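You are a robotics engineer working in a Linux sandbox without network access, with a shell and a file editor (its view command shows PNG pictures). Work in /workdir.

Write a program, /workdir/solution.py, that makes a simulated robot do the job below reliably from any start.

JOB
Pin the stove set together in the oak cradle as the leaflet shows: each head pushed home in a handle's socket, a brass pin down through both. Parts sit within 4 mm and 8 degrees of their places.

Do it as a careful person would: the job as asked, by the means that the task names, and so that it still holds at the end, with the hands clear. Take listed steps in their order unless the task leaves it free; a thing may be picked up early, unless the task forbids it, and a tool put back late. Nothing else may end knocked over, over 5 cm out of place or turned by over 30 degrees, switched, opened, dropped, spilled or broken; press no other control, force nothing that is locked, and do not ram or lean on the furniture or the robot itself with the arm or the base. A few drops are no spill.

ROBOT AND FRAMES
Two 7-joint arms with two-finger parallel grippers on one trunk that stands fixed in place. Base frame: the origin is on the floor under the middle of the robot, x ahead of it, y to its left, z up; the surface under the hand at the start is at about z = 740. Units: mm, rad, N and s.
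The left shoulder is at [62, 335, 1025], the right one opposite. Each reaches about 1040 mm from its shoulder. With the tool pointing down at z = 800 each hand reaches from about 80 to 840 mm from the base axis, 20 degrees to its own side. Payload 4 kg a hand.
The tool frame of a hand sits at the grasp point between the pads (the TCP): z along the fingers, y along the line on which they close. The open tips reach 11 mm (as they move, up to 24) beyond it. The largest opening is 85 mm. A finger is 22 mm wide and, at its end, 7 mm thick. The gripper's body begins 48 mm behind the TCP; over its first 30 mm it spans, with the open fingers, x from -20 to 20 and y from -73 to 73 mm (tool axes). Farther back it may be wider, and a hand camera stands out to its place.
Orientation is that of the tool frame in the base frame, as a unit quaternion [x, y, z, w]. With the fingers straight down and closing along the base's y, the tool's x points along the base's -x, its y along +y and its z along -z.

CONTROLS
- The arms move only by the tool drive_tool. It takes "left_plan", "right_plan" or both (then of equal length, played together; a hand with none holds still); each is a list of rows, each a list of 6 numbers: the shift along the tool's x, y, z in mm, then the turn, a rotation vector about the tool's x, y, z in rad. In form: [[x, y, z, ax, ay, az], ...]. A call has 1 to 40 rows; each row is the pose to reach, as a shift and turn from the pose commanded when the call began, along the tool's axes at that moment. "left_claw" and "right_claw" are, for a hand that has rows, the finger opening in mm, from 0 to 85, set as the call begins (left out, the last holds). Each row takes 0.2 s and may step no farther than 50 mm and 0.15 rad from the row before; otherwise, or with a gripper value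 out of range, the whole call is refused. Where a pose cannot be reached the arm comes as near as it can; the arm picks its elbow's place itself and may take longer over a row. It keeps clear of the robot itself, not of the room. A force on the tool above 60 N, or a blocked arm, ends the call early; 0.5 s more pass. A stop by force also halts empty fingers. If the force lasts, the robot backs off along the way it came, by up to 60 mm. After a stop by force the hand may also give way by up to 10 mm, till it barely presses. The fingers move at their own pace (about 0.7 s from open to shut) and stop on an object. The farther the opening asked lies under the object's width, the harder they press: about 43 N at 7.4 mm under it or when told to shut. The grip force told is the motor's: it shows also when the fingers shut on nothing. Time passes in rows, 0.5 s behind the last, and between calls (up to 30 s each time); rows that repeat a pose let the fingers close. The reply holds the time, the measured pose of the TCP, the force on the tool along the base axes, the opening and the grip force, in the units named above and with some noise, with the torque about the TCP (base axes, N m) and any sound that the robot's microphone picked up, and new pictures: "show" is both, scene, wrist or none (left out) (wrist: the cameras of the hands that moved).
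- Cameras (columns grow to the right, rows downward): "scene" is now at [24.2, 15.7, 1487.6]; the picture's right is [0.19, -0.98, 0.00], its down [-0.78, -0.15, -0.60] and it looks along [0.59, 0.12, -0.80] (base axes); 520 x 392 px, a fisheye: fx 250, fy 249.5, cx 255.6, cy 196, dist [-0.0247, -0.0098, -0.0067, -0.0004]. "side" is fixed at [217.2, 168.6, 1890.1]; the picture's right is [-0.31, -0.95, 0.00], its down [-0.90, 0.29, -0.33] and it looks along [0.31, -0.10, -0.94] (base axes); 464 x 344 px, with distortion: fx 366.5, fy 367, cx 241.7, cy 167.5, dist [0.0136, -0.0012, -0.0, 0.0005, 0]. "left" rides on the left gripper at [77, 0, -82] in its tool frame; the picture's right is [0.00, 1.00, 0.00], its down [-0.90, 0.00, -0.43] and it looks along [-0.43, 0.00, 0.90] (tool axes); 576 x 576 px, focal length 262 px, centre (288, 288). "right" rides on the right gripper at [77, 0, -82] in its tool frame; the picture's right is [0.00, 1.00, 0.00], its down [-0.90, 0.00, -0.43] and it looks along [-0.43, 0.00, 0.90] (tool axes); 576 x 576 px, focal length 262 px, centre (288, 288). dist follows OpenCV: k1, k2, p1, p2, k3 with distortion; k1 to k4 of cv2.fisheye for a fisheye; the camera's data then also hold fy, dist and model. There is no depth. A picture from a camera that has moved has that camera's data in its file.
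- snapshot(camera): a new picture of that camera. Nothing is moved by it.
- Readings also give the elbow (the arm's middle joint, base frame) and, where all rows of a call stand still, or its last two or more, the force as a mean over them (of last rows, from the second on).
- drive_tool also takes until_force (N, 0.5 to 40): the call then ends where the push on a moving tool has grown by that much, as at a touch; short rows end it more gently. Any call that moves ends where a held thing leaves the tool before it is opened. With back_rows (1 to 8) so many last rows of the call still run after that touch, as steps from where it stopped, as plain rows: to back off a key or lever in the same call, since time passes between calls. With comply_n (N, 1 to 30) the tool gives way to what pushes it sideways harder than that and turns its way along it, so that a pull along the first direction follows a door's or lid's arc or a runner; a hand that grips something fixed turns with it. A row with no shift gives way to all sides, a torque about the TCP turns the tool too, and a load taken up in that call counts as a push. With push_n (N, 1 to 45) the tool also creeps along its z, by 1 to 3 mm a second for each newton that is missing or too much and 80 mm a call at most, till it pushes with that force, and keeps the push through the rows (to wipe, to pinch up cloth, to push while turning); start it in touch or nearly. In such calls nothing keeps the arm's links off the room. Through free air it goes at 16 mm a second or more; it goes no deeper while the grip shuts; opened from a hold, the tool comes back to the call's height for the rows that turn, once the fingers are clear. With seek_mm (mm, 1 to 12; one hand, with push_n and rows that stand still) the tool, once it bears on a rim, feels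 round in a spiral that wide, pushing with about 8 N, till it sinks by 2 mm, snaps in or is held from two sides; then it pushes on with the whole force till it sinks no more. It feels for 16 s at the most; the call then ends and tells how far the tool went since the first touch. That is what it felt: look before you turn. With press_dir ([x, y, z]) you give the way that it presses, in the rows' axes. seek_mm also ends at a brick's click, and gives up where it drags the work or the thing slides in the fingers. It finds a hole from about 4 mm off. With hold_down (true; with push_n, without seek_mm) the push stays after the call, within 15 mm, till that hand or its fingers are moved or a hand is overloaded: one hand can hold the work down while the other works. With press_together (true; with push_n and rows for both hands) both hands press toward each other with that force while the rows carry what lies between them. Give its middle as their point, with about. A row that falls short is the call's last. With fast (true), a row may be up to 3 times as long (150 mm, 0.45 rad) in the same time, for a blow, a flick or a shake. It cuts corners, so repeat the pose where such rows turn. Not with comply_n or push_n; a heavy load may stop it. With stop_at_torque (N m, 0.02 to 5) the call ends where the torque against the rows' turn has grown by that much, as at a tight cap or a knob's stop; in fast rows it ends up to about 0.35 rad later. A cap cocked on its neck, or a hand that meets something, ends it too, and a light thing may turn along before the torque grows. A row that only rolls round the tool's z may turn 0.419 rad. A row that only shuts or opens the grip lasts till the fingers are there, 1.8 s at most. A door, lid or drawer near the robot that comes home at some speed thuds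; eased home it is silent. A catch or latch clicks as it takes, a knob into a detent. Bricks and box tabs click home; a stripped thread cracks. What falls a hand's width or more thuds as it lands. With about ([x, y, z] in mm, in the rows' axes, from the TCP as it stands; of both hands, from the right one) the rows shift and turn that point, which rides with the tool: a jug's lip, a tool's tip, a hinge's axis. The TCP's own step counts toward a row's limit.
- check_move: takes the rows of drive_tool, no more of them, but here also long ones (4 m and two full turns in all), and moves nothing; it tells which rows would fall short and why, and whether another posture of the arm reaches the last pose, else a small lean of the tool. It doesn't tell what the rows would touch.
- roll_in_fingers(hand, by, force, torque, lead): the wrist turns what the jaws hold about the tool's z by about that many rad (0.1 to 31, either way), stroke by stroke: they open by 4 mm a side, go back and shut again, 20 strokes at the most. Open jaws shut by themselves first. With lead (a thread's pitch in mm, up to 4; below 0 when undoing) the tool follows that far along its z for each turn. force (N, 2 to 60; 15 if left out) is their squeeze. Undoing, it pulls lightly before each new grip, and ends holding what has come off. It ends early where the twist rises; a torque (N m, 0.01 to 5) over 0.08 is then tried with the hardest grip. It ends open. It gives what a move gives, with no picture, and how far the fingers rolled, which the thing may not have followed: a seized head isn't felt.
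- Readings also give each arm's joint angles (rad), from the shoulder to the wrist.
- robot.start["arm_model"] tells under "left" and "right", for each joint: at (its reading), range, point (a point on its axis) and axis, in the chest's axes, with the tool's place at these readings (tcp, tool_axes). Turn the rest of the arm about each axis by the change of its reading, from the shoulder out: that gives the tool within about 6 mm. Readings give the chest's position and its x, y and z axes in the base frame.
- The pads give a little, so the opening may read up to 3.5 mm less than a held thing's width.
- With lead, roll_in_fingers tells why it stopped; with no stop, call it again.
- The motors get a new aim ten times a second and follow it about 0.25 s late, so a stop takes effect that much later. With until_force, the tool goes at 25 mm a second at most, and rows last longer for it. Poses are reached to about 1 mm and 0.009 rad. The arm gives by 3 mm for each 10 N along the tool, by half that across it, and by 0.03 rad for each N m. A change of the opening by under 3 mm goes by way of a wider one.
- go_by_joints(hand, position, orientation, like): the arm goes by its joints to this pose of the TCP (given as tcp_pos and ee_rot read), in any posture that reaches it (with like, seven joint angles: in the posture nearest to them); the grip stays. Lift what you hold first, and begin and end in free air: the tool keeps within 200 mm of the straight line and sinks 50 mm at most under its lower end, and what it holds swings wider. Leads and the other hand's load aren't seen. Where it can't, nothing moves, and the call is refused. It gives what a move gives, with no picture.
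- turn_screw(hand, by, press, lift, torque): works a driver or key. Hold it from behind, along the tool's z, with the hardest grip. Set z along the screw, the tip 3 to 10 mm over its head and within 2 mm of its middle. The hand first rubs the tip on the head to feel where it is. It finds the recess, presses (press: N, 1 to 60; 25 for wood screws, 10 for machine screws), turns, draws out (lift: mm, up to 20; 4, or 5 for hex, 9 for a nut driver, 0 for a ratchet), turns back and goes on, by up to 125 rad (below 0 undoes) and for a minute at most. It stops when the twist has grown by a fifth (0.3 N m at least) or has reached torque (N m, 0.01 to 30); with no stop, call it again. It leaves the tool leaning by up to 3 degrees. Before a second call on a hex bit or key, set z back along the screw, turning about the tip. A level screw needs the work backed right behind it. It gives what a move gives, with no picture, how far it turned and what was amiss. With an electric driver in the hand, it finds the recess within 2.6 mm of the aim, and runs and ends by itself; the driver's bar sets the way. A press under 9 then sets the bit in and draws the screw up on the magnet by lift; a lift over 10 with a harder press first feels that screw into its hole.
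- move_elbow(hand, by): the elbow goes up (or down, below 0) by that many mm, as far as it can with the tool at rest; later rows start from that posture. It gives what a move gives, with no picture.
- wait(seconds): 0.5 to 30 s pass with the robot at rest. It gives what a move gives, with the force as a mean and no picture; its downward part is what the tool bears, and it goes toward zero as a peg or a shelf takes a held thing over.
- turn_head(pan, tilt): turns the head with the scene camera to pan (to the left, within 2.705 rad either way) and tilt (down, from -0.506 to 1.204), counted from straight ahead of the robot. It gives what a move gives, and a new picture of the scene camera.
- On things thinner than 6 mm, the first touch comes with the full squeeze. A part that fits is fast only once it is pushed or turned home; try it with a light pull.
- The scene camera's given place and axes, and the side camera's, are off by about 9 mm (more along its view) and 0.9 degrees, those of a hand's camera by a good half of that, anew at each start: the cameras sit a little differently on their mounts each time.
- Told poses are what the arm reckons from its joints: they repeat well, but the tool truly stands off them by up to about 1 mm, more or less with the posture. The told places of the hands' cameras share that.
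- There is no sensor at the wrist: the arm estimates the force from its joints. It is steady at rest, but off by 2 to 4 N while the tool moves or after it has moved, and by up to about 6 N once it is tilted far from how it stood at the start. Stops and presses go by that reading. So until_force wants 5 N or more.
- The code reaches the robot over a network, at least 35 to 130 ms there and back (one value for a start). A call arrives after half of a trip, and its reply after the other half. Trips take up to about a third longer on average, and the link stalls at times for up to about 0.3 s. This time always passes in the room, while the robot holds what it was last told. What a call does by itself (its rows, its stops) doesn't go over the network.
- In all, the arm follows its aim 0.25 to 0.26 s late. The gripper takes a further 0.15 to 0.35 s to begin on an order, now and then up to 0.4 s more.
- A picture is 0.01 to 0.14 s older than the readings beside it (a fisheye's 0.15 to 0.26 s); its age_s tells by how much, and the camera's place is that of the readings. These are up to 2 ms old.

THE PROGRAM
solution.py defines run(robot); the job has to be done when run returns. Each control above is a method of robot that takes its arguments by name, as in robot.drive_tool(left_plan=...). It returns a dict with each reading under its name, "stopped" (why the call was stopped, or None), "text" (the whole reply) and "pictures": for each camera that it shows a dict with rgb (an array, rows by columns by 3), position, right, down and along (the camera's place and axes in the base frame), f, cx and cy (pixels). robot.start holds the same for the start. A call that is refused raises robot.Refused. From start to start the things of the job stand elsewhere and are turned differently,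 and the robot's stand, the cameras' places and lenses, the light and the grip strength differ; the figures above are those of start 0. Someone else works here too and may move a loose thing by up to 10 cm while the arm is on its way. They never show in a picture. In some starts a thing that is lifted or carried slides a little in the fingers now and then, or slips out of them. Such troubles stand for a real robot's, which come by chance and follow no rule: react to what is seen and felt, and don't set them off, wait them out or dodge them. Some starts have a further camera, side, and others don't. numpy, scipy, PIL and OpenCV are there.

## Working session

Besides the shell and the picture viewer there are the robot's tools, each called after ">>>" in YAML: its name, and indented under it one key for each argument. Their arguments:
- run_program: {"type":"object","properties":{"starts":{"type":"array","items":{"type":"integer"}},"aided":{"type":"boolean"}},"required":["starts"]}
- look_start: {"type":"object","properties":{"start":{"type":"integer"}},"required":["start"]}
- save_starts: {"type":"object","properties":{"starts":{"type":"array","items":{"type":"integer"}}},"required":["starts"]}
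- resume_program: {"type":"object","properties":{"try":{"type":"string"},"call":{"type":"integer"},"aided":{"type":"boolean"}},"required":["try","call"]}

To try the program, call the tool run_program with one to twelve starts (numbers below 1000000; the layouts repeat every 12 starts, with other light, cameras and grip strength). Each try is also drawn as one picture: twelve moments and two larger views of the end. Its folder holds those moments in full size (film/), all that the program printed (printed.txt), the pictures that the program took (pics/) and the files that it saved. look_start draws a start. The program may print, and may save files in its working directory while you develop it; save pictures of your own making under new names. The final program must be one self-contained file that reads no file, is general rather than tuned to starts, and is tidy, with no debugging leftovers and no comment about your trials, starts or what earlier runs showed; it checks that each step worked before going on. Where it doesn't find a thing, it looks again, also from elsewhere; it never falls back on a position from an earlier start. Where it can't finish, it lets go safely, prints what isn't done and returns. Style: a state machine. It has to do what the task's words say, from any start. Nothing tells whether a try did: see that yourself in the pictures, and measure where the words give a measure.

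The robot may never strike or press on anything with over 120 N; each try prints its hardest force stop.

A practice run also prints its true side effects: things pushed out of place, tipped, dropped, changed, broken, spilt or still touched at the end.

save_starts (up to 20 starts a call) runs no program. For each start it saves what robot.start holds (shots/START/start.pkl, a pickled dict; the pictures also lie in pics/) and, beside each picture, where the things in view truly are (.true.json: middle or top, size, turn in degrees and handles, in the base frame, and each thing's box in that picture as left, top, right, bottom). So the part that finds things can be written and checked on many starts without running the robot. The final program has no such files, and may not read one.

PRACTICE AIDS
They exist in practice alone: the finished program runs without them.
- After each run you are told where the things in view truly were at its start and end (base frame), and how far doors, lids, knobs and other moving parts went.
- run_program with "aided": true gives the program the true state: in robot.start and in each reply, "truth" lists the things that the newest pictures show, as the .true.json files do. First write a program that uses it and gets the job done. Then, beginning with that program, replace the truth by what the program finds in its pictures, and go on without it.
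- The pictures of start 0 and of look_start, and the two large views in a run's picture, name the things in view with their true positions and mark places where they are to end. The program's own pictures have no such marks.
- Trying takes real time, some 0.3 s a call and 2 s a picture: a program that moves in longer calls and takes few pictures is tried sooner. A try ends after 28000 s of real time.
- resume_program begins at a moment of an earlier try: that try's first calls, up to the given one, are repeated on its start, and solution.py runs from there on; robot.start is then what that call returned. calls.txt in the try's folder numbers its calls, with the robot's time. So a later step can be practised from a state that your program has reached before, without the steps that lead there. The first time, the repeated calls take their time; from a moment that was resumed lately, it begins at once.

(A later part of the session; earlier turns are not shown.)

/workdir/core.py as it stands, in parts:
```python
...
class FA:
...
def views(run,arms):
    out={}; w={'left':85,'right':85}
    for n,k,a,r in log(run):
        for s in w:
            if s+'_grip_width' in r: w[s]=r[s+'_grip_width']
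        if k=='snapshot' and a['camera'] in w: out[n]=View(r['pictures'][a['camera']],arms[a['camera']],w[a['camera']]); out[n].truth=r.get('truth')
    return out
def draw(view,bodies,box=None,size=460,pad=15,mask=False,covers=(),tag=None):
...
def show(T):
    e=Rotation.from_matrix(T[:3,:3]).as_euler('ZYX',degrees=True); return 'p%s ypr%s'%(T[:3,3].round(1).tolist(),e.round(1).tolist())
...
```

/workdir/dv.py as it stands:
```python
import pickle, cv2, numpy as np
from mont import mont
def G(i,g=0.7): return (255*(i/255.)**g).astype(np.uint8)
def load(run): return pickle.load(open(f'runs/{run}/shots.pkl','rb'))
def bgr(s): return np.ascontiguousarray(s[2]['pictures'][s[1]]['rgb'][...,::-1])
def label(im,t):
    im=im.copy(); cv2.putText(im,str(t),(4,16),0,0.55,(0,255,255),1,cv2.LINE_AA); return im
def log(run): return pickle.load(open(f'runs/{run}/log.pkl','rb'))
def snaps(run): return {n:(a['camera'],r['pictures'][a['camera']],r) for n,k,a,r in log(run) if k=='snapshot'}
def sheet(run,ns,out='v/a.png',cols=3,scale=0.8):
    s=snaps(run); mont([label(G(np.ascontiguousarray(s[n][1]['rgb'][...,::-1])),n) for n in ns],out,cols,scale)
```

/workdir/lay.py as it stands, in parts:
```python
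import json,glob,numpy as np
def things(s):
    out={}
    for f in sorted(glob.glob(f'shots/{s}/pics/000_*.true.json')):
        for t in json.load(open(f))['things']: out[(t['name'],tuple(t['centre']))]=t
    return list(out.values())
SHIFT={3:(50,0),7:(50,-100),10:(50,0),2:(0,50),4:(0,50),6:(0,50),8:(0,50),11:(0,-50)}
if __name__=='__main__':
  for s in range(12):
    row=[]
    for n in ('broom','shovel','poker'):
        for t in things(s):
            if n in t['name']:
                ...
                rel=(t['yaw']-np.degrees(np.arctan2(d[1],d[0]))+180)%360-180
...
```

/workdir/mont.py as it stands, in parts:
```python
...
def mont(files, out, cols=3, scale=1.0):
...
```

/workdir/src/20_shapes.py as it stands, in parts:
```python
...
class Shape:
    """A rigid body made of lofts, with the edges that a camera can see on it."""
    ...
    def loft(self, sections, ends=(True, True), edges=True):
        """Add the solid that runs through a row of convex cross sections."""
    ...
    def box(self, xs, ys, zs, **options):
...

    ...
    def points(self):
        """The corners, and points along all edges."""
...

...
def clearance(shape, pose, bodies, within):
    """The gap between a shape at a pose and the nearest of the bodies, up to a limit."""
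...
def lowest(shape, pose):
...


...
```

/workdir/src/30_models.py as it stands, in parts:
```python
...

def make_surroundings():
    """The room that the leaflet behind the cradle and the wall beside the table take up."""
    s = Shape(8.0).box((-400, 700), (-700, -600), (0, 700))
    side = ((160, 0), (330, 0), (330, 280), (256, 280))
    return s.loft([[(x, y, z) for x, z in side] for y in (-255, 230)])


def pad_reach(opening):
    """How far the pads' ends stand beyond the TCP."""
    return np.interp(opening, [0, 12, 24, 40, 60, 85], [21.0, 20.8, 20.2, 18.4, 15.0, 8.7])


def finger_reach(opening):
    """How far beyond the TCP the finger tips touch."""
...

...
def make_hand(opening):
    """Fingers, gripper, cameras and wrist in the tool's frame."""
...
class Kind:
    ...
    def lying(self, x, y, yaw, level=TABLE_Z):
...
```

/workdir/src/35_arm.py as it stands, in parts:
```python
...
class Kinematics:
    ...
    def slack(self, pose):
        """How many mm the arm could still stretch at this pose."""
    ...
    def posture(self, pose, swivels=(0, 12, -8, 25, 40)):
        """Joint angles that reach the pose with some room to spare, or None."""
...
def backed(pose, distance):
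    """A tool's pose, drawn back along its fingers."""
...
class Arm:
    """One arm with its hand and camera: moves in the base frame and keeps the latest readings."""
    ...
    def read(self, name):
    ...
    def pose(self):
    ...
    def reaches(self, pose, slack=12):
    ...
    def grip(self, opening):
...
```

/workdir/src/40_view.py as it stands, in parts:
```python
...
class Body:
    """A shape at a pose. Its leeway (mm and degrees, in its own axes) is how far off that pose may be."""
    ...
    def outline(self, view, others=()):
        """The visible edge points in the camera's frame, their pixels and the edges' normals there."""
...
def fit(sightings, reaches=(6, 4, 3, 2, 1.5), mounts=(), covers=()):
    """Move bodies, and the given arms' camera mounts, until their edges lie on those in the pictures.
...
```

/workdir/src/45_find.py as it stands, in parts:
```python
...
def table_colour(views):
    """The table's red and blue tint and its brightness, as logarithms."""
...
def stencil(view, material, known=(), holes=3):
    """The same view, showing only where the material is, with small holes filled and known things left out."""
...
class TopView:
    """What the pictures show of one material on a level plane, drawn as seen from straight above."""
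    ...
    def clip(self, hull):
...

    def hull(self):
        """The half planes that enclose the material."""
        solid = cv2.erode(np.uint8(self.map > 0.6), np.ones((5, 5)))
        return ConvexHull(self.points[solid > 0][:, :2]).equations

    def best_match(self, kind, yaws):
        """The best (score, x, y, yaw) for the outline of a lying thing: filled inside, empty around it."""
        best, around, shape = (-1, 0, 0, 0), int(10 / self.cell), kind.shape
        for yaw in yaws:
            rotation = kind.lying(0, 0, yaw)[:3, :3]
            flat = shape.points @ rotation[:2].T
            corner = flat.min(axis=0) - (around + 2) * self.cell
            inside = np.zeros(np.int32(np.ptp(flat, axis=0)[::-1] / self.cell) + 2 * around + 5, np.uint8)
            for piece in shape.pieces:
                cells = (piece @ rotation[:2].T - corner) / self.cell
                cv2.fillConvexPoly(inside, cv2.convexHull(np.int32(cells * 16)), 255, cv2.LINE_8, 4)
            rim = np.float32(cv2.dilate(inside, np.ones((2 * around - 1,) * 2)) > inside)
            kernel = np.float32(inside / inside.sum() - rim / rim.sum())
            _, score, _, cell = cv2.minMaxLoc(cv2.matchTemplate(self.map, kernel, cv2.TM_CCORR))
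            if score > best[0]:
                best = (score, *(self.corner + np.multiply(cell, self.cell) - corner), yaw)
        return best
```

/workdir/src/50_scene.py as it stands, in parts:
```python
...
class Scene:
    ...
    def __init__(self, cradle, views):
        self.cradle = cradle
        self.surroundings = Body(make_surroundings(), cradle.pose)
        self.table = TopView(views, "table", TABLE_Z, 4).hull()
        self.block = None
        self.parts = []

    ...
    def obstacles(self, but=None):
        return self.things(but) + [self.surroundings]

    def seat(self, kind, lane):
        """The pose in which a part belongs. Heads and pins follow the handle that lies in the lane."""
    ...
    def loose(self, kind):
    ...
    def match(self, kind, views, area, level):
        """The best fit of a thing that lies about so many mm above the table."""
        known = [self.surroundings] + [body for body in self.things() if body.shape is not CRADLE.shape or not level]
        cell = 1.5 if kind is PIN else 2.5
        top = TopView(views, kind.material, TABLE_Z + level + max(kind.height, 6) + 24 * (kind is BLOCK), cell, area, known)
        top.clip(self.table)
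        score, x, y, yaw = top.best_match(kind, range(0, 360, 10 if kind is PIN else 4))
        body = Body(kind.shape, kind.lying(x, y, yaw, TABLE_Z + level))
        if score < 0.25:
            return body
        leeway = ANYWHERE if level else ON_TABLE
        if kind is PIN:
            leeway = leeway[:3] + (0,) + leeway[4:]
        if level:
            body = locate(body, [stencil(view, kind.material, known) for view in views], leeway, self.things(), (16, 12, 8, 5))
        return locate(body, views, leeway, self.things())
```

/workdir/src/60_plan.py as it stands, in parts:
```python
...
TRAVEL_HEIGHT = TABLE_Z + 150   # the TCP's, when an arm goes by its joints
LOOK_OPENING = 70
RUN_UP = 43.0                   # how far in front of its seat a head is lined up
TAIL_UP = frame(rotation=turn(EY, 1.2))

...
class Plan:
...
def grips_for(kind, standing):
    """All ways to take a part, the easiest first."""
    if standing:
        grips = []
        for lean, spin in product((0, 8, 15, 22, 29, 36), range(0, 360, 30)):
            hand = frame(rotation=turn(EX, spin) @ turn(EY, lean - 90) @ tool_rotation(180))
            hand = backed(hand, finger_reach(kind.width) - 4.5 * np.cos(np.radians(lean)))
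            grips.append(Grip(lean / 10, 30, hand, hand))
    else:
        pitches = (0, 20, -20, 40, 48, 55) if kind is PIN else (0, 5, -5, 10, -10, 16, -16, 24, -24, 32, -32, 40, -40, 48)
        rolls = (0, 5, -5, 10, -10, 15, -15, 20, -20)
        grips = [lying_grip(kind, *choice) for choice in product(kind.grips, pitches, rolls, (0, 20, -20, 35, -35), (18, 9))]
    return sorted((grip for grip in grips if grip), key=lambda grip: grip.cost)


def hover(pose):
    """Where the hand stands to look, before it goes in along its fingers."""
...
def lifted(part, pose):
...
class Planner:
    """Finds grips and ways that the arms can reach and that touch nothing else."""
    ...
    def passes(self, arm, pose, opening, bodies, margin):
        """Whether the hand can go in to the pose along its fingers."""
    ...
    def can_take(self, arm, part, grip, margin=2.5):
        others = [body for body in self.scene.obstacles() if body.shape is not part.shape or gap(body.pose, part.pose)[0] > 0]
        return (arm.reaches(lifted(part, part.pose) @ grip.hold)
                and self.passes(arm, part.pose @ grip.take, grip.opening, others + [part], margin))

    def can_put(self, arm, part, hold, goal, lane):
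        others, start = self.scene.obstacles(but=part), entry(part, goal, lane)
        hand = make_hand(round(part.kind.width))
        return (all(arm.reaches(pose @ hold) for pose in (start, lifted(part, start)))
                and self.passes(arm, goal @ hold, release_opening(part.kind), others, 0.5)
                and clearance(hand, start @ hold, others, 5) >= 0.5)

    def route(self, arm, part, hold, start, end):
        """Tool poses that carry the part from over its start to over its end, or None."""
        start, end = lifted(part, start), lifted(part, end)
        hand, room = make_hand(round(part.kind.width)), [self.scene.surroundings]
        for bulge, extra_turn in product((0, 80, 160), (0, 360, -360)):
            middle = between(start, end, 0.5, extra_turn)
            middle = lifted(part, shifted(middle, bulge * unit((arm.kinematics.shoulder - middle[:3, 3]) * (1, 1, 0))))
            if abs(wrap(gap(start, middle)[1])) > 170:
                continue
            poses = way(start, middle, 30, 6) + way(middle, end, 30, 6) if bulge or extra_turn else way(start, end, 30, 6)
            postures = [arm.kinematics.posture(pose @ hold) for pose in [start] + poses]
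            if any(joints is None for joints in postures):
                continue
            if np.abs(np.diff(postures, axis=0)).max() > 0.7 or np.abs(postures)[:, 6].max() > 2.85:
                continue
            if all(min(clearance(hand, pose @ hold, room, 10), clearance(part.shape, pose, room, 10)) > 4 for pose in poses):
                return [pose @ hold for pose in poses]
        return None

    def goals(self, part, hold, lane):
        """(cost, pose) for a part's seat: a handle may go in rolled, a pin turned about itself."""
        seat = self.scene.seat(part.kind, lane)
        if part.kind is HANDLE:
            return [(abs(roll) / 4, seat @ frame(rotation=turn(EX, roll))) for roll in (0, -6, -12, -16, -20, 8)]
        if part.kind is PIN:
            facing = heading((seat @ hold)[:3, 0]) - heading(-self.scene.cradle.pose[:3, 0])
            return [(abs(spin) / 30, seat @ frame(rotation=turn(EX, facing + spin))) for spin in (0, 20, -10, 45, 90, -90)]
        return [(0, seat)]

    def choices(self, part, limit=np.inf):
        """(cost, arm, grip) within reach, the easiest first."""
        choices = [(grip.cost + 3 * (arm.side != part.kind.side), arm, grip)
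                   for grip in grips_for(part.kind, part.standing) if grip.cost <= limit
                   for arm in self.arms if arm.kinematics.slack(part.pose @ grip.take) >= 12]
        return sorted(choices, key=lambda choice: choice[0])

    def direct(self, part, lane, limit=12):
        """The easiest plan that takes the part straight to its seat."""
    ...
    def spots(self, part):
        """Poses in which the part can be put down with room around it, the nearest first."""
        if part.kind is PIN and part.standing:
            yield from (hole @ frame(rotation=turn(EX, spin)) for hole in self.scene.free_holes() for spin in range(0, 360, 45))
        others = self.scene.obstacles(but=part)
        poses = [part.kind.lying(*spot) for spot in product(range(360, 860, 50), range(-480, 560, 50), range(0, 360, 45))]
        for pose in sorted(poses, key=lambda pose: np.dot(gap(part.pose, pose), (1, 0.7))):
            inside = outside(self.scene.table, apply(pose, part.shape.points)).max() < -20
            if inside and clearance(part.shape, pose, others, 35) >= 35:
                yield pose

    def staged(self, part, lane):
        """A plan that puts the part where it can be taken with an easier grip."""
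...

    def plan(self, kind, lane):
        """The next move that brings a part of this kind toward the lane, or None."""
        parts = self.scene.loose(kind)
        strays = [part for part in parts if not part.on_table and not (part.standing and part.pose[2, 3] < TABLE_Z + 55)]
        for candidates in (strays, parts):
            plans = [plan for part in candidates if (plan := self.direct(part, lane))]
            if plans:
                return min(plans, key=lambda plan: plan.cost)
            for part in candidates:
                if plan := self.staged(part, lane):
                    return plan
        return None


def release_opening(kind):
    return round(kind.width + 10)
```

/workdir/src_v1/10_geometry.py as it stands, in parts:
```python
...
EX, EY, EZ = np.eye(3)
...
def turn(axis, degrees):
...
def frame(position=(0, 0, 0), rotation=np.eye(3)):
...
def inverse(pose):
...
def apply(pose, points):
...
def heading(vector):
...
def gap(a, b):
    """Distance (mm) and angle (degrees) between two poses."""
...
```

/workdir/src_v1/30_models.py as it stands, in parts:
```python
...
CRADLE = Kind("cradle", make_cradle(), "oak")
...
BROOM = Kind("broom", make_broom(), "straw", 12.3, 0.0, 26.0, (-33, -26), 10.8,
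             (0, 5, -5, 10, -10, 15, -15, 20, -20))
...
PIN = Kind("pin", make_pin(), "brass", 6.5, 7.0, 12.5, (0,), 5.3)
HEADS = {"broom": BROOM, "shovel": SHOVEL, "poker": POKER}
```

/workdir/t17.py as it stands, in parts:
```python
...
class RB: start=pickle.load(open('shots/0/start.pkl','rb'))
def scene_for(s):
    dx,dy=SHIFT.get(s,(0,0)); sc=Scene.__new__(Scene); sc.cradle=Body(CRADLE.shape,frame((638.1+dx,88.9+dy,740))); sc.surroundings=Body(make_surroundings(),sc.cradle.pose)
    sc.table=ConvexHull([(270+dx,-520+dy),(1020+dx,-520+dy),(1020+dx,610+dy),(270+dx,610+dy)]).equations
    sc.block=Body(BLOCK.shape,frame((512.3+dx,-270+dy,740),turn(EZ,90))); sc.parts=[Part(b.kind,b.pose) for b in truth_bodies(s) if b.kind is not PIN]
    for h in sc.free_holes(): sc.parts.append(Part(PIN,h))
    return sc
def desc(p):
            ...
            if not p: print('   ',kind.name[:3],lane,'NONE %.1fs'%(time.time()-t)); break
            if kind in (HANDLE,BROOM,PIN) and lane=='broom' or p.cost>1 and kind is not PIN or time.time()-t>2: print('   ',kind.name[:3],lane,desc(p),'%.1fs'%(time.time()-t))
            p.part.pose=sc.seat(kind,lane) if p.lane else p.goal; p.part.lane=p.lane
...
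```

```bash
cd /workdir && cat > t18.py <<'E'
from t17 import *
arms=[Arm(RB,'left'),Arm(RB,'right')]
def setup(s,upto):
    sc=scene_for(s)
    for kind,lane in STEPS[:upto]: q=sc.loose(kind)[0]; q.pose=sc.seat(kind,lane); q.lane=lane
    return sc,Planner(sc,arms)
def why(P,arm,pose,opening,bodies):
    hand=make_hand(opening)
    return 'reach %d%d slack %.0f low %.1f '%(arm.reaches(pose),arm.reaches(hover(pose)),arm.kinematics.slack(pose),lowest(hand,pose)-740)+' '.join('%s:%.1f'%(getattr(getattr(b,'kind',0),'name','fix')[:3],c) for b in bodies if (c:=min(clearance(hand,backed(pose,k),[b],5) for k in (0,10,25,45)))<5)
def takes(s,upto,n=8,side=None):
    sc,P=setup(s,upto); kind,lane=STEPS[upto]; part=sc.loose(kind)[0]; print('L',s,kind.name,show(part.pose),len(P.choices(part)))
    for c,arm,g in [c for c in P.choices(part) if side in (None,c[1].side)][:n]:
        print('  ',desc(Plan(arm,part,g,sc.seat(kind,lane),lane,c)),'lift',arm.reaches(lifted(part,part.pose)@g.hold),why(P,arm,part.pose@g.take,g.opening,sc.obstacles()))
if __name__=='__main__':
    takes(1,3); takes(7,3); takes(9,3); takes(9,4,4); takes(11,3,3)
    sc,P=setup(0,6); part=sc.loose(PIN)[0]; R=arms[1]
    for g in grips_for(PIN,True):
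        if abs(g.cost-2.2)<.01:
            e,goal=P.goals(part,g.hold,'broom')[0]
            print(round(heading((part.pose@g.take)[:3,0])),round(heading((goal@g.hold)[:3,0])),P.can_take(R,part,g),P.can_put(R,part,g.hold,goal,'broom'),bool(P.route(R,part,g.hold,part.pose,goal)),R.kinematics.posture(goal@g.hold).round(2),why(P,R,goal@g.hold,22,sc.obstacles(part)))
E
OMP_NUM_THREADS=1 timeout 550 python3 t18.py
```

```text
L 1 broom head p[826.1, 457.1, 752.3] ypr[137.0, 0.0, 0.0] 643
   l c2.4 x-33 p-24 r0 sw0 o44 t24/24 s14/-30 lift False reach 11 slack 14 low 3.6 
   l c2.6 x-33 p-16 r-5 sw0 o44 t17/17 s13/-38 lift False reach 11 slack 13 low 2.9 
   l c3.0 x-33 p-10 r-10 sw0 o44 t14/14 s16/-53 lift False reach 11 slack 16 low 2.1 
   l c3.2 x-33 p-32 r0 sw0 o44 t32/32 s35/-47 lift True reach 11 slack 35 low 3.4 
   l c3.4 x-32 p-24 r-5 sw0 o44 t24/24 s37/-54 lift True reach 11 slack 37 low 2.8 
   l c3.4 x-37 p-24 r0 sw0 o44 t24/24 s12/-28 lift False reach 11 slack 12 low 3.6 
   l c3.5 x-33 p-5 r-15 sw0 o44 t16/16 s19/-71 lift False reach 11 slack 19 low 1.5 
   l c3.6 x-32 p-16 r-10 sw0 o44 t19/19 s36/-64 lift True reach 11 slack 36 low 2.1 
L 7 broom head p[990.9, 417.1, 752.3] ypr[37.0, 0.0, 0.0] 171
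   l c4.8 x-30 p48 r0 sw0 o44 t48/48 s15/-1 lift True reach 11 slack 15 low 3.0 bro:-1.1
   l c5.8 x-30 p48 r-5 sw0 o44 t48/48 s28/-20 lift True reach 11 slack 28 low 2.2 bro:0.6
   l c5.8 x-34 p48 r0 sw0 o44 t48/48 s18/-1 lift True reach 11 slack 18 low 3.0 bro:-0.9
   l c6.0 x-30 p40 r-10 sw0 o44 t41/41 s22/-48 lift True reach 11 slack 22 low 1.6 
   l c6.8 x-30 p48 r0 sw0 o35 t48/48 s15/-1 lift True reach 11 slack 15 low 2.2 bro:-1.4
   l c6.8 x-30 p48 r-10 sw0 o44 t49/49 s41/-39 lift True reach 11 slack 41 low 1.5 bro:2.0
   l c6.8 x-34 p48 r-5 sw0 o44 t48/48 s31/-20 lift True reach 11 slack 31 low 2.2 bro:0.8
   l c7.0 x-30 p40 r-15 sw0 o44 t42/42 s35/-70 lift True reach 11 slack 35 low 1.5 
L 9 broom head p[912.3, 355.0, 752.3] ypr[-67.0, 0.0, 0.0] 204
   l c5.0 x-32 p10 r20 sw0 o44 t22/22 s17/140 lift False reach 11 slack 17 low 1.5 fix:-29.3
   l c5.6 x-29 p16 r20 sw0 o44 t25/25 s24/146 lift True reach 11 slack 24 low 1.5 fix:-23.4
   l c6.0 x-36 p10 r20 sw0 o44 t22/22 s18/141 lift False reach 11 slack 18 low 1.5 fix:-25.7
   l c6.6 x-33 p16 r20 sw0 o44 t25/25 s25/147 lift True reach 11 slack 25 low 1.5 fix:-19.8
   l c7.0 x-33 p10 r20 sw0 o35 t22/22 s17/141 lift False reach 11 slack 17 low 1.5 bro:4.0 fix:-28.2
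   l c7.0 x-23 p10 r20 sw0 o44 t22/22 s14/138 lift False reach 11 slack 14 low 1.5 fix:-37.6
   l c7.6 x-30 p16 r20 sw0 o35 t25/25 s24/146 lift True reach 11 slack 24 low 1.5 bro:4.5 fix:-22.7
   l c7.6 x-20 p16 r20 sw0 o44 t25/25 s21/144 lift True reach 11 slack 21 low 1.5 fix:-31.7
L 9 shovel head p[746.4, 263.0, 752.2] ypr[-7.0, 0.0, 0.0] 733
   l c0.0 x-48 p0 r0 sw0 o31 t0/0 s91/120 lift True reach 11 slack 91 low 4.5 fix:3.6 bro:-8.5
   l c0.5 x-48 p5 r0 sw0 o31 t5/5 s120/128 lift True reach 11 slack 120 low 4.5 fix:4.5 bro:-6.7
   l c0.5 x-48 p-5 r0 sw0 o31 t5/5 s63/110 lift True reach 11 slack 63 low 4.5 fix:3.6 bro:-8.8
   l c1.0 x-48 p10 r0 sw0 o31 t10/10 s148/135 lift True reach 11 slack 148 low 4.5 fix:4.9 bro:-4.8
L 11 broom head p[773.6, 459.4, 752.3] ypr[105.0, 0.0, 0.0] 1370
   l c1.0 x-33 p0 r-5 sw0 o44 t5/5 s33/-26 lift True reach 11 slack 33 low 3.0 
   l c1.5 x-33 p5 r-5 sw0 o44 t7/7 s28/-16 lift True reach 11 slack 28 low 3.0 
   l c1.5 x-33 p-5 r-5 sw0 o44 t7/7 s36/-36 lift True reach 11 slack 36 low 3.0 
90 180 True False True [ 0.64  1.19 -0.    0.59  0.26  1.06  2.4 ] reach 11 slack 31 low 60.1 han:0.8 bro:3.9
60 180 True False True [ 0.64  1.19 -0.    0.59  0.26  1.06  2.4 ] reach 11 slack 31 low 60.1 han:0.8 bro:3.9
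30 -180 True False True [ 0.64  1.19 -0.    0.59  0.26  1.06  2.4 ] reach 11 slack 31 low 60.1 han:0.8 bro:3.9
0 180 True False True [ 0.64  1.19 -0.    0.59  0.26  1.06  2.4 ] reach 11 slack 31 low 60.1 han:0.8 bro:3.9
-30 180 True False True [ 0.64  1.19 -0.    0.59  0.26  1.06  2.4 ] reach 11 slack 31 low 60.1 han:0.8 bro:3.9
-60 180 True False True [ 0.64  1.19 -0.    0.59  0.26  1.06  2.4 ] reach 11 slack 31 low 60.1 han:0.8 bro:3.9
-90 -180 False False True [ 0.64  1.19 -0.    0.59  0.26  1.06  2.4 ] reach 11 slack 31 low 60.1 han:0.8 bro:3.9
-120 -180 True False True [0.64 1.19 0.   0.59 0.26 1.06 2.4 ] reach 11 slack 31 low 60.1 han:0.8 bro:3.9
-150 -180 True False True [ 0.64  1.19 -0.    0.59  0.26  1.06  2.4 ] reach 11 slack 31 low 60.1 han:0.8 bro:3.9
180 -180 True False False [ 0.64  1.19 -0.    0.59  0.26  1.06  2.4 ] reach 11 slack 31 low 60.1 han:0.8 bro:3.9
150 180 True False True [ 0.64  1.19 -0.    0.59  0.26  1.06  2.4 ] reach 11 slack 31 low 60.1 han:0.8 bro:3.9
120 180 True False True [0.64 1.19 0.   0.59 0.26 1.06 2.4 ] reach 11 slack 31 low 60.1 han:0.8 bro:3.9
```

```bash
cd /workdir && python3 - <<'E'
from lay import *
for s in range(12):
    dx,dy=SHIFT.get(s,(0,0))
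    print(s,[(t['name'],(np.array(t['centre'])-(638+dx,89+dy,740)).round().tolist(),t['size'],t['yaw'],t.get('tilt')) for t in things(s) if not any(k in t['name'] for k in ('handle','head','brass'))])
from core import *
ims=[]
for s,i in ((1,1),(9,1),(9,2),(9,0),(1,5),(7,1)):
    A={'left':FA('left'),'right':FA('right')}; V=list(views(f'009_start{s}',A).values()); ims.append(label(G(V[i].image[...,::-1].clip(0,255),0.85),f'{s}/{i}'))
mont(ims,'v/a.png',3,0.8)
E
```

```text
0 []
1 []
2 []
3 []
4 []
5 []
6 [('stove set leaflet', [291.0, -29.0, 133.0], [420.0, 193.0, 265.0], -90.0, 0)]
7 []
8 []
9 []
10 []
11 []
```

View /workdir/v/a.png

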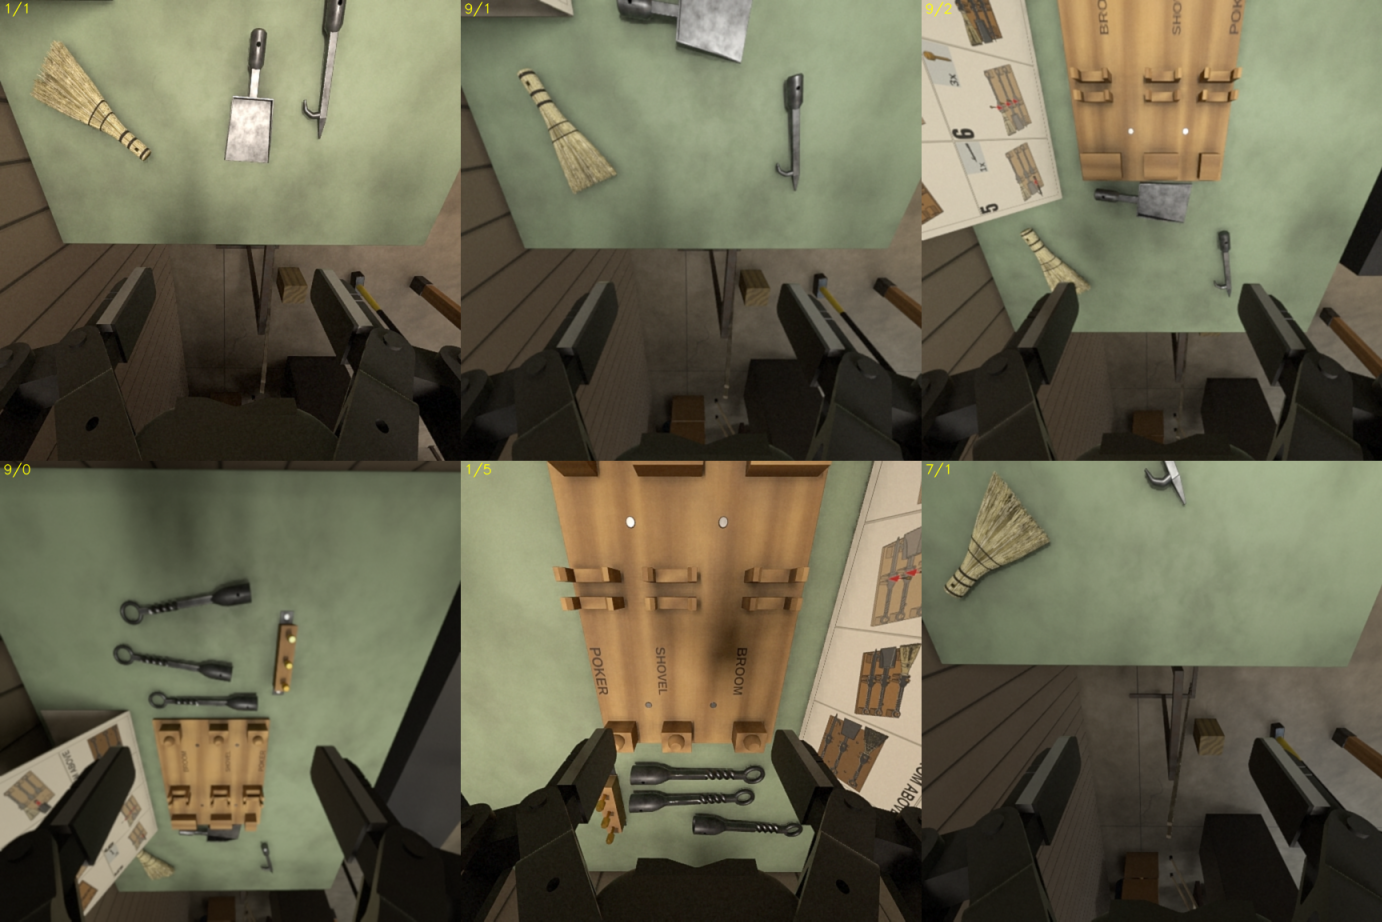

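```bash
cd /workdir && cat > t19.py <<'E'
from core import *
from lay import SHIFT
cal=pickle.load(open('cal9.pkl','rb')); ims=[]
def make_leaflet(): return Shape(10.0).loft([[(x, y, z) for x, z in ((0,0),(193,0),(96,265))] for y in (-210, 210)])
LF=make_leaflet()
for s in range(12):
    A={'left':FA('left'),'right':FA('right')}; A['left'].mount,A['right'].mount=cal[s][1:]; V=list(views(f'009_start{s}',A).values())
    for a in A.values(): a.table_colour=table_colour([v for v in V if v.arm is a])
    c=Body(CRADLE.shape,cal[s][0]); H=[V[i] for i in (0,1,2,6)]
    T=TopView(H,'table',740,4); pts=T.points[cv2.erode(np.uint8(T.map > 0.6), np.ones((5, 5)))>0][:,:2]-c.pose[:2,3]
    b=Body(LF,c.pose@frame((180,-14,0)),(30,30,0.5,0.1,0.1,5))
    fit([(b,stencil(v,'iron',[c],9)) for v in V],(40,30,20,12,8),covers=[c]); p1=show(inverse(c.pose)@b.pose)
    b.leeway[4]=0.1
    fit([(b,v) for v in V],(10,8,6,4,3,2),covers=[c])
    print(s,p1,show(inverse(c.pose)@b.pose),round(b.support,2),pts.min(0).round(),pts.max(0).round())
    if s in (1,9): ims+=[draw(V[i],[b],box=(0,0,576,576)) for i in (0,2,6)]
mont(ims,'v/a.png',3)
E
OMP_NUM_THREADS=1 python3 t19.py
```

```text
0 p[198.2, -29.2, 1.2] ypr[-0.0, -0.0, -0.0] p[198.0, -29.7, 1.6] ypr[0.0, -0.1, -0.0] 0.82 [-410. -617.] [394. 563.]
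1 p[195.4, -39.8, 0.8] ypr[0.1, 0.0, -0.1] p[194.9, -40.3, 1.1] ypr[0.2, 4.8, -0.1] 0.83 [-410. -620.] [394. 564.]
2 p[191.9, -34.6, 0.7] ypr[0.2, 0.0, -0.0] p[191.0, -35.2, 1.4] ypr[0.2, 7.5, 0.0] 0.68 [-409. -618.] [395. 566.]
3 p[192.0, -3.7, -0.2] ypr[0.7, 0.1, -0.0] p[191.0, -4.8, -0.0] ypr[0.9, 3.7, -0.0] 0.83 [-408. -619.] [392. 561.]
4 p[184.6, 12.2, 0.4] ypr[0.7, 0.1, 0.0] p[183.6, 11.0, 0.9] ypr[0.6, 7.8, -0.0] 0.75 [-410. -618.] [394. 566.]
5 p[198.4, -29.5, 0.4] ypr[-0.1, 0.0, -0.0] p[198.5, -29.8, 0.7] ypr[-0.1, -0.2, -0.0] 0.84 [-409. -618.] [395. 562.]
6 p[198.9, -28.3, -0.2] ypr[0.1, 0.1, 0.0] p[199.2, -29.3, -0.0] ypr[0.2, 6.6, 0.1] 0.71 [-411. -619.] [393. 561.]
7 p[171.3, -23.9, 0.2] ypr[1.2, 0.0, 0.1] p[171.4, -21.9, 0.3] ypr[1.2, 7.6, 0.1] 0.6 [-408. -540.] [396. 564.]
8 p[171.8, 0.4, -0.5] ypr[0.0, 0.1, -0.0] p[171.5, -0.1, -0.2] ypr[0.0, 7.2, 0.0] 0.77 [-410. -620.] [390. 576.]
9 p[198.2, -29.9, 1.2] ypr[0.0, -0.0, -0.0] p[198.3, -29.8, 1.4] ypr[0.1, -1.2, 0.0] 0.86 [-410. -621.] [390. 559.]
10 p[182.4, -7.4, 0.1] ypr[0.9, 0.0, -0.0] p[182.4, -8.1, 0.5] ypr[1.1, 2.3, -0.0] 0.76 [-408. -620.] [392. 564.]
11 p[185.8, -43.7, 0.2] ypr[1.3, 0.1, 0.1] p[185.4, -42.6, 0.8] ypr[1.4, 6.8, 0.1] 0.74 [-410. -591.] [394. 561.]
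```

View /workdir/v/a.png

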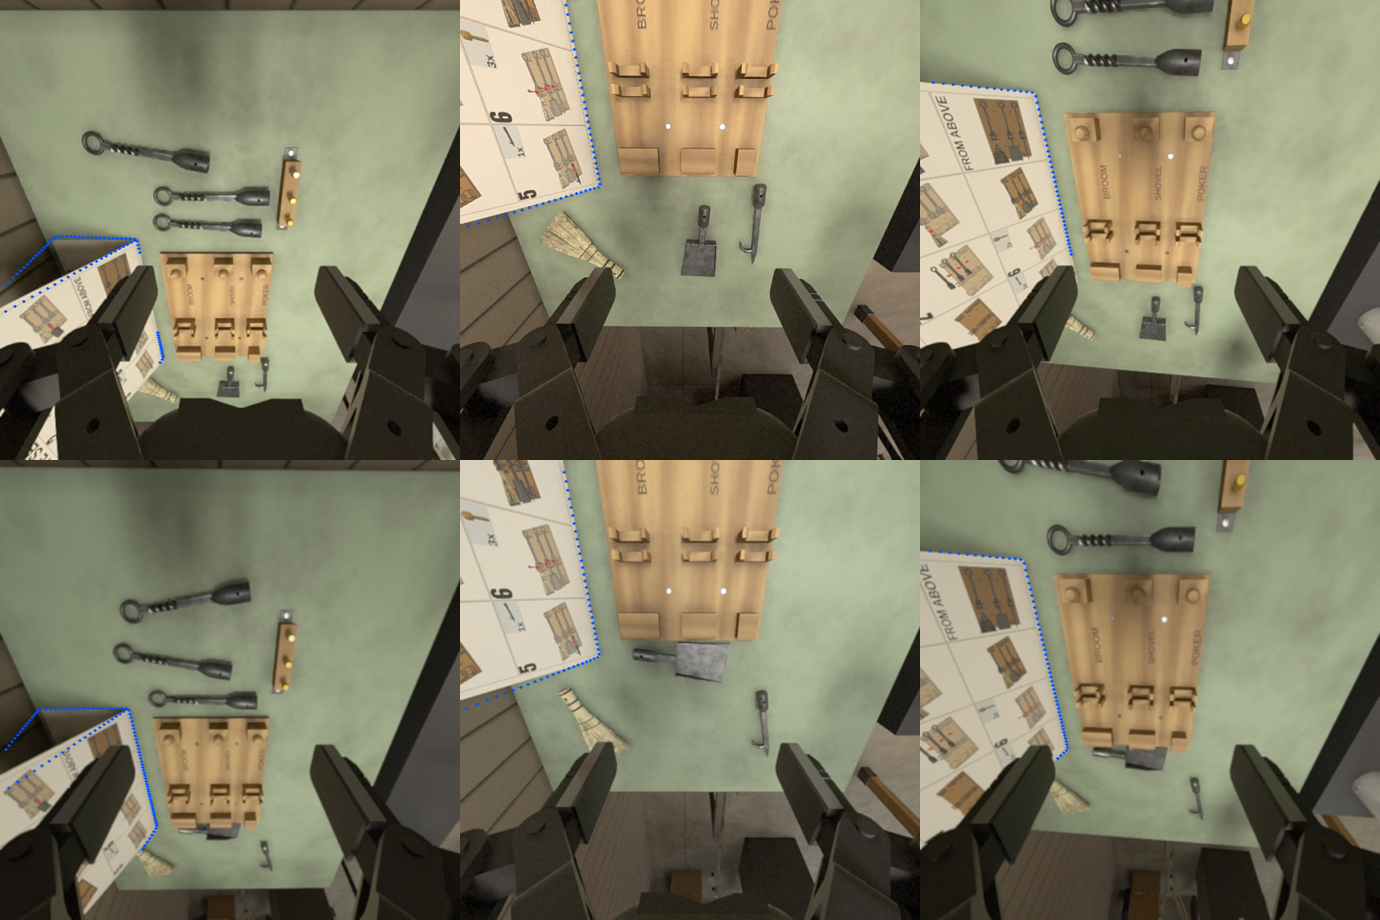

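```bash
cd /workdir && cat > ed.py <<'E'
def sub(p,a,b,n=1):
    import glob
    p=glob.glob(f'/workdir/src/{p}*.py')[0] if p[0].isdigit() else p
    s=open(p).read(); assert s.count(a)==n,(p,a,s.count(a)); open(p,'w').write(s.replace(a,b))
def cut(p,a,b,new):
    import glob
    p=glob.glob(f'/workdir/src/{p}*.py')[0] if p[0].isdigit() else p
    s=open(p).read(); i=s.index(a); j=s.index(b,i+1) if b else len(s); open(p,'w').write(s[:i]+new+s[j:])
E
python3 - <<'E'
from ed import *
cut('30','def make_surroundings','def pad_reach','''def make_leaflet():
    """The leaflet on its stand; its frame sits in the middle of its foot."""
    return Shape(8.0).loft([[(0, y, 0), (193, y, 0), (134, y, 265)] for y in (-210, 210)])


def make_walls():
    """The walls behind the table and to its right, about their corner."""
    return Shape(50.0).box((0, 100), (-100, 1400), (0, 700)).box((-850, 0), (-100, 0), (0, 700))


''')
sub('50','''        self.surroundings = Body(make_surroundings(), cradle.pose)
        self.table = TopView(views, "table", TABLE_Z, 4).hull()
''','''        top = TopView(views, "table", TABLE_Z, 4).outline()
        self.table = ConvexHull(top).equations
        corner = apply(inverse(cradle.pose), np.c_[top, np.full(len(top), TABLE_Z)])
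        walls = Body(make_walls(), cradle.pose @ frame((corner[:, 0].max() + 5, corner[:, 1].min() - 5, 0)))
        leaflet = Body(make_leaflet(), cradle.pose @ frame((185, -15, 0)), (30, 30, 0.5, 0.1, 0.1, 5))
        fit([(leaflet, stencil(view, "iron", [cradle], 9)) for view in views], (40, 30, 20, 12, 8, 4), covers=[cradle])
        self.surroundings = [leaflet, walls]
''')
sub('50','+ [self.surroundings]','+ self.surroundings')
sub('50','known = [self.surroundings] + [','known = self.surroundings[:1] + [')
cut('45','    def hull(self)','    def best_match','''    def outline(self):
        """The corners of the convex polygon around the material."""
        points = self.points[cv2.erode(np.uint8(self.map > 0.6), np.ones((5, 5))) > 0][:, :2]
        return points[ConvexHull(points).vertices]

''')
sub('60','[self.scene.surroundings]','self.scene.surroundings')
sub('60','finger_reach(kind.width) - 4.5 *','finger_reach(kind.width) - 4.0 *')
sub('60','clearance(hand, start @ hold, others, 5) >= 0.5','clearance(hand, start @ hold, others, 5) >= 0.2')
sub('60','32, -32, 40, -40, 48)','32, -32, 38, -38, 44)')
sub('60','''        others = [body for body in self.scene.obstacles() if body.shape is not part.shape or gap(body.pose, part.pose)[0] > 0]
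        return (arm.reaches(lifted(part, part.pose) @ grip.hold)
                and self.passes(arm, part.pose @ grip.take, grip.opening, others + [part], margin))
''','''        raised = lifted(part, part.pose) @ grip.hold
        return (arm.reaches(raised) and abs(arm.kinematics.posture(raised)[6]) < ROLL_LIMIT
                and self.passes(arm, part.pose @ grip.take, grip.opening, self.scene.obstacles(), margin))
''')
sub('60','.max() > 2.85','.max() > ROLL_LIMIT')
sub('60','LOOK_OPENING = 70\n','LOOK_OPENING = 70\nROLL_LIMIT = 2.85               # of the last joint, with a part in the hand\n')
sub('60','''        others = self.scene.obstacles(but=part)
        poses =''','''        run_ups = Body(Shape(8.0).box((-113, 147), (146, 200), (0, 60)), self.scene.cradle.pose)
        others = self.scene.obstacles(but=part) + [run_ups]
        poses =''')
cut('60','    def plan(self','def release_opening','''    def plan(self, kind, lane):
        """The next move that brings a part of this kind toward the lane, or None."""
        scene = self.scene
        if kind in HEADS.values():
            for other_lane, other in HEADS.items():
                for part in scene.loose(other) if other is not kind else ():
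                    if clearance(kind.shape, scene.seat(kind, lane), [part], 18) < 18:
                        return self.staged(part, other_lane)
        parts = scene.loose(kind)
        strays = [part for part in parts if not (part.on_table or part.standing and part.pose[2, 3] < TABLE_Z + 55)]
        for candidates in (strays, parts):
            plans = [plan for part in candidates if (plan := self.direct(part, lane))]
            if plans:      # a part close beside the cradle is harder to take once that fills up
                return min(plans, key=lambda plan: plan.cost + clearance(kind.shape, plan.part.pose, [scene.cradle], 30) / 5)
            for part in candidates:
                if plan := self.staged(part, lane):
                    return plan
        return None


''')
sub('t17.py',"sc.surroundings=Body(make_surroundings(),sc.cradle.pose)","sc.surroundings=[Body(make_leaflet(),sc.cradle.pose@frame((*LF[s],0))),Body(make_walls(),sc.cradle.pose@frame((399,-623,0)))]")
sub('t17.py',"def scene_for","LF=[(198,-29),(195,-40),(192,-35),(192,-4),(185,12),(198,-29),(199,-28),(171,-24),(172,0),(198,-30),(182,-7),(186,-44)]\ndef scene_for")
sub('t17.py',"(270+dx,-520+dy),(1020+dx,-520+dy),(1020+dx,610+dy),(270+dx,610+dy)","(228+dx,-530+dy),(1032+dx,-530+dy),(1032+dx,652+dy),(228+dx,652+dy)")
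sub('t17.py',"or time.time()-t>2","or time.time()-t>2 or not p.lane")
sub('t17.py',"print('   ',kind.name[:3],lane,desc","print('   ',p.part.kind.name[:3],lane,desc")
E
OMP_NUM_THREADS=1 timeout 550 python3 t17.py
```

```text
0 9
    han broom r c2.5 x-80 p10 r0 sw0 o30 t13/12 s54/23 0.7s
    bro broom l c2.0 x-33 p0 r10 sw0 o44 t10/10 s27/70 0.5s
    pin broom r c2.2 x-4 p68 r-90 sw0 o30 t22/22 s394/31 1.0s
1 9
    han broom r c2.5 x-80 p10 r0 sw0 o30 t13/12 s47/23 0.2s
    bro broom l*STAGE(760,520,180) c0.0 x-33 p-32 r0 sw0 o44 t32/32 s35/143 0.6s
    bro broom l c2.0 x-33 p-10 r5 sw0 o44 t11/11 s23/25 0.1s
    pin broom r c2.2 x-4 p68 r-90 sw0 o30 t22/22 s394/31 1.0s
2 9
    han broom r c4.0 x-80 p0 r0 sw0 o30 t3/16 s98/22 0.2s
    bro broom l c2.0 x-33 p0 r10 sw0 o44 t10/10 s30/84 0.1s
    pin broom l c3.8 x-4 p82 r-90 sw0 o30 t8/8 s45/62 0.9s
3 9
    han broom r c7.5 x-80 p0 r0 sw5 o30 t6/20 s74/24 0.4s
    bro broom l c4.4 x-33 p24 r10 sw0 o44 t26/26 s20/48 0.1s
    pok shovel l*STAGE(610,370,-135) c0.0 x-42 p0 r0 sw0 o29 t3/3 s138/134 0.3s
    pin broom l c4.5 x-4 p75 r-90 sw0 o30 t15/15 s35/37 0.6s
4 9
    han broom r c4.0 x-80 p0 r0 sw0 o30 t3/16 s145/22 0.2s
    bro broom l c1.6 x-33 p16 r0 sw0 o44 t16/16 s51/45 0.1s
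    pin broom l c3.8 x-4 p82 r-90 sw0 o30 t8/8 s45/62 0.9s
5 9
    han broom r c3.0 x-80 p0 r0 sw0 o30 t3/12 s73/29 0.2s
    bro broom l c0.5 x-33 p5 r0 sw0 o44 t5/5 s41/24 0.1s
    pin broom r c2.2 x-4 p68 r-90 sw0 o30 t22/22 s394/31 1.0s
6 9
    han broom r c4.0 x-80 p0 r0 sw0 o30 t3/16 s56/22 0.2s
    bro broom l c2.4 x-33 p24 r0 sw0 o44 t24/24 s33/50 0.1s
    pin broom l c3.8 x-4 p82 r-90 sw0 o30 t8/8 s45/62 0.9s
7 9
    han broom r c5.5 x-80 p0 r0 sw5 o30 t6/12 s92/24 0.4s
    bro broom NONE 6.6s
    pok shovel l*STAGE(710,270,-45) c0.0 x-42 p0 r0 sw0 o29 t3/3 s107/126 0.3s
    pin broom r c2.4 x-4 p68 r-120 sw0 o30 t22/22 s308/42 1.0s
8 9
    han broom r c6.0 x-80 p0 r0 sw0 o21 t3/16 s53/22 0.3s
    bro broom l*STAGE(760,520,180) c0.0 x-33 p-24 r0 sw0 o44 t24/24 s47/105 0.9s
    bro broom l c2.0 x-33 p-10 r5 sw0 o44 t11/11 s23/42 0.1s
    pin broom l c3.8 x-4 p82 r-90 sw0 o30 t8/8 s45/62 0.9s
9 9
    han broom r c2.5 x-80 p10 r0 sw0 o30 t13/12 s44/23 0.2s
    sho broom l*STAGE(760,370,0) c0.0 x-48 p0 r0 sw0 o31 t0/0 s91/80 0.3s
    bro broom l c6.6 x-33 p16 r20 sw0 o44 t25/25 s25/147 0.1s
    pin broom r c2.2 x-4 p68 r-90 sw0 o30 t22/22 s394/31 1.0s
10 9
    han broom r c5.5 x-92 p5 r0 sw0 o30 t8/17 s101/22 0.3s
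    bro broom l*STAGE(610,420,-45) c0.0 x-31 p38 r-10 sw0 o44 t39/39 s19/228 1.0s
    bro broom l c2.0 x-33 p0 r10 sw0 o44 t10/10 s241/23 0.1s
    pin broom l c4.5 x-4 p75 r-90 sw0 o30 t15/15 s35/37 0.6s
11 9
    han broom r c6.5 x-80 p5 r0 sw5 o21 t10/8 s93/31 1.0s
    bro broom l*STAGE(760,370,-135) c0.0 x-33 p-10 r-5 sw0 o44 t11/11 s38/30 1.2s
    bro broom l c1.0 x-33 p0 r5 sw0 o44 t5/5 s25/27 0.1s
    pin broom r c1.6 x-4 p75 r-120 sw0 o30 t15/15 s340/26 0.7s
```

```bash
cd /workdir && cat > t20.py <<'E'
from t18 import *
takes(7,3,14)
sc,P=setup(2,6); part=sc.loose(PIN)[0]; R=arms[1]
for lean in (2.2,2.9,3.6):
    g=[g for g in grips_for(PIN,True) if abs(g.cost-lean)<.01][0]
    for e,goal in P.goals(part,g.hold,'broom')[:4]:
            print(lean,round(heading((goal@g.hold)[:3,0])),P.can_take(R,part,g),P.can_put(R,part,g.hold,goal,'broom'),bool(P.route(R,part,g.hold,part.pose,goal)),R.kinematics.slack(lifted(part,goal)@g.hold).round(),why(P,R,goal@g.hold,22,sc.obstacles(part)))
E
OMP_NUM_THREADS=1 timeout 550 python3 t20.py
```

```text
L 7 broom head p[990.9, 417.1, 752.3] ypr[37.0, 0.0, 0.0] 172
   l c5.4 x-30 p44 r-5 sw0 o44 t44/44 s19/-23 lift True reach 11 slack 19 low 2.3 bro:3.1
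   l c5.8 x-31 p38 r-10 sw0 o44 t39/39 s16/-51 lift True reach 11 slack 16 low 1.7 
   l c6.4 x-30 p44 r-10 sw0 o44 t45/45 s32/-44 lift True reach 11 slack 32 low 1.5 bro:4.5
   l c6.4 x-34 p44 r-5 sw0 o44 t44/44 s22/-22 lift True reach 11 slack 22 low 2.3 bro:3.3
   l c6.8 x-30 p38 r-15 sw0 o44 t40/40 s29/-73 lift True reach 11 slack 29 low 1.5 
   l c6.8 x-35 p38 r-10 sw0 o44 t39/39 s19/-50 lift True reach 11 slack 19 low 1.7 
   l c7.2 x-34 p32 r-15 sw0 o44 t35/35 s13/-82 lift False reach 11 slack 13 low 1.5 
   l c7.4 x-30 p44 r-5 sw0 o35 t44/44 s19/-23 lift True reach 11 slack 19 low 1.8 bro:2.2
   l c7.4 x-30 p44 r-15 sw0 o44 t46/46 s45/-65 lift True reach 11 slack 45 low 1.5 
   l c7.4 x-34 p44 r-10 sw0 o44 t45/45 s35/-43 lift True reach 11 slack 35 low 1.5 bro:4.2
   l c7.4 x-21 p44 r-5 sw0 o44 t44/44 s12/-24 lift False reach 11 slack 12 low 2.3 bro:2.4
   l c7.8 x-31 p38 r0 sw20 o54 t38/38 s21/-6 lift False reach 11 slack 21 low 4.6 bro:3.4
   l c7.8 x-31 p38 r-10 sw0 o35 t39/39 s16/-51 lift True reach 11 slack 16 low 1.5 bro:3.9
   l c7.8 x-34 p38 r-15 sw0 o44 t40/40 s32/-73 lift True reach 11 slack 32 low 1.5 
2.2 180 True False False -10.0 reach 00 slack 0 low 60.5 han:1.2 bro:3.9
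2.2 160 True False False -43.0 reach 00 slack -33 low 60.5 han:-0.7 bro:2.4
2.2 -170 True False False 2.0 reach 11 slack 12 low 60.5 han:0.1 bro:2.9
2.2 135 True False False -93.0 reach 00 slack -84 low 60.5 han:-0.9 bro:2.2
2.9 180 True False True 20.0 reach 11 slack 29 low 59.6 han:0.3 bro:3.5
2.9 160 True False False -23.0 reach 00 slack -15 low 59.6 han:-1.6 bro:1.7
2.9 -170 True False True 36.0 reach 11 slack 46 low 59.6 han:-0.8 bro:2.7
2.9 135 True False False -90.0 reach 00 slack -82 low 59.6 han:-1.7 bro:1.8
3.6 180 True False True 49.0 reach 11 slack 56 low 58.9 han:-0.8 bro:2.5
3.6 160 True False False -6.0 reach 00 slack 1 low 58.9 han:-2.4 bro:0.8
3.6 -170 True False True 69.0 reach 11 slack 77 low 58.9 han:-1.8 bro:1.7
3.6 135 True False False -88.0 reach 00 slack -82 low 58.9 han:-2.3 bro:1.2
```

```bash
cd /workdir && python3 - <<'E'
from ed import *
sub('60','''            return [(abs(spin) / 30, seat @ frame(rotation=turn(EX, facing + spin))) for spin in (0, 20, -10, 45, 90, -90)]''',
'''            return [(abs(spin) / 30, seat @ frame((-2, 0, 0), turn(EX, facing + spin))) for spin in (0, -15, 20, 45, 90, -90)]''')
sub('60','grip.cost + 3 * (arm.side','grip.cost + 5 * (arm.side')
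E
cat > t20.py <<'E'
from t18 import *
sc,P=setup(7,3); part=sc.loose(BROOM)[0]; L=arms[0]
takes=list(islice(((arm, grip) for _, arm, grip in P.choices(part) if P.can_take(arm, part, grip)), 10)); print(len(takes)); found=part.pose; g=takes[0][1]; n=0
for spot in islice(P.spots(part),400):
    a=P.can_put(L,part,g.hold,spot,None); part.pose=spot; b=P.direct(part,'broom',3); part.pose=found
    if b:
        print(show(spot),a,bool(b),bool(P.route(L,part,g.hold,found,spot))); n+=1
        if n>6: break
part.pose=spot=BROOM.lying(560,420,-90); print(P.direct(part,'broom',5) and desc(P.direct(part,'broom',5)))
E
OMP_NUM_THREADS=1 timeout 550 python3 t20.py
```

```text
10
l c3.0 x-33 p0 r15 sw0 o44 t15/15 s300/14
```

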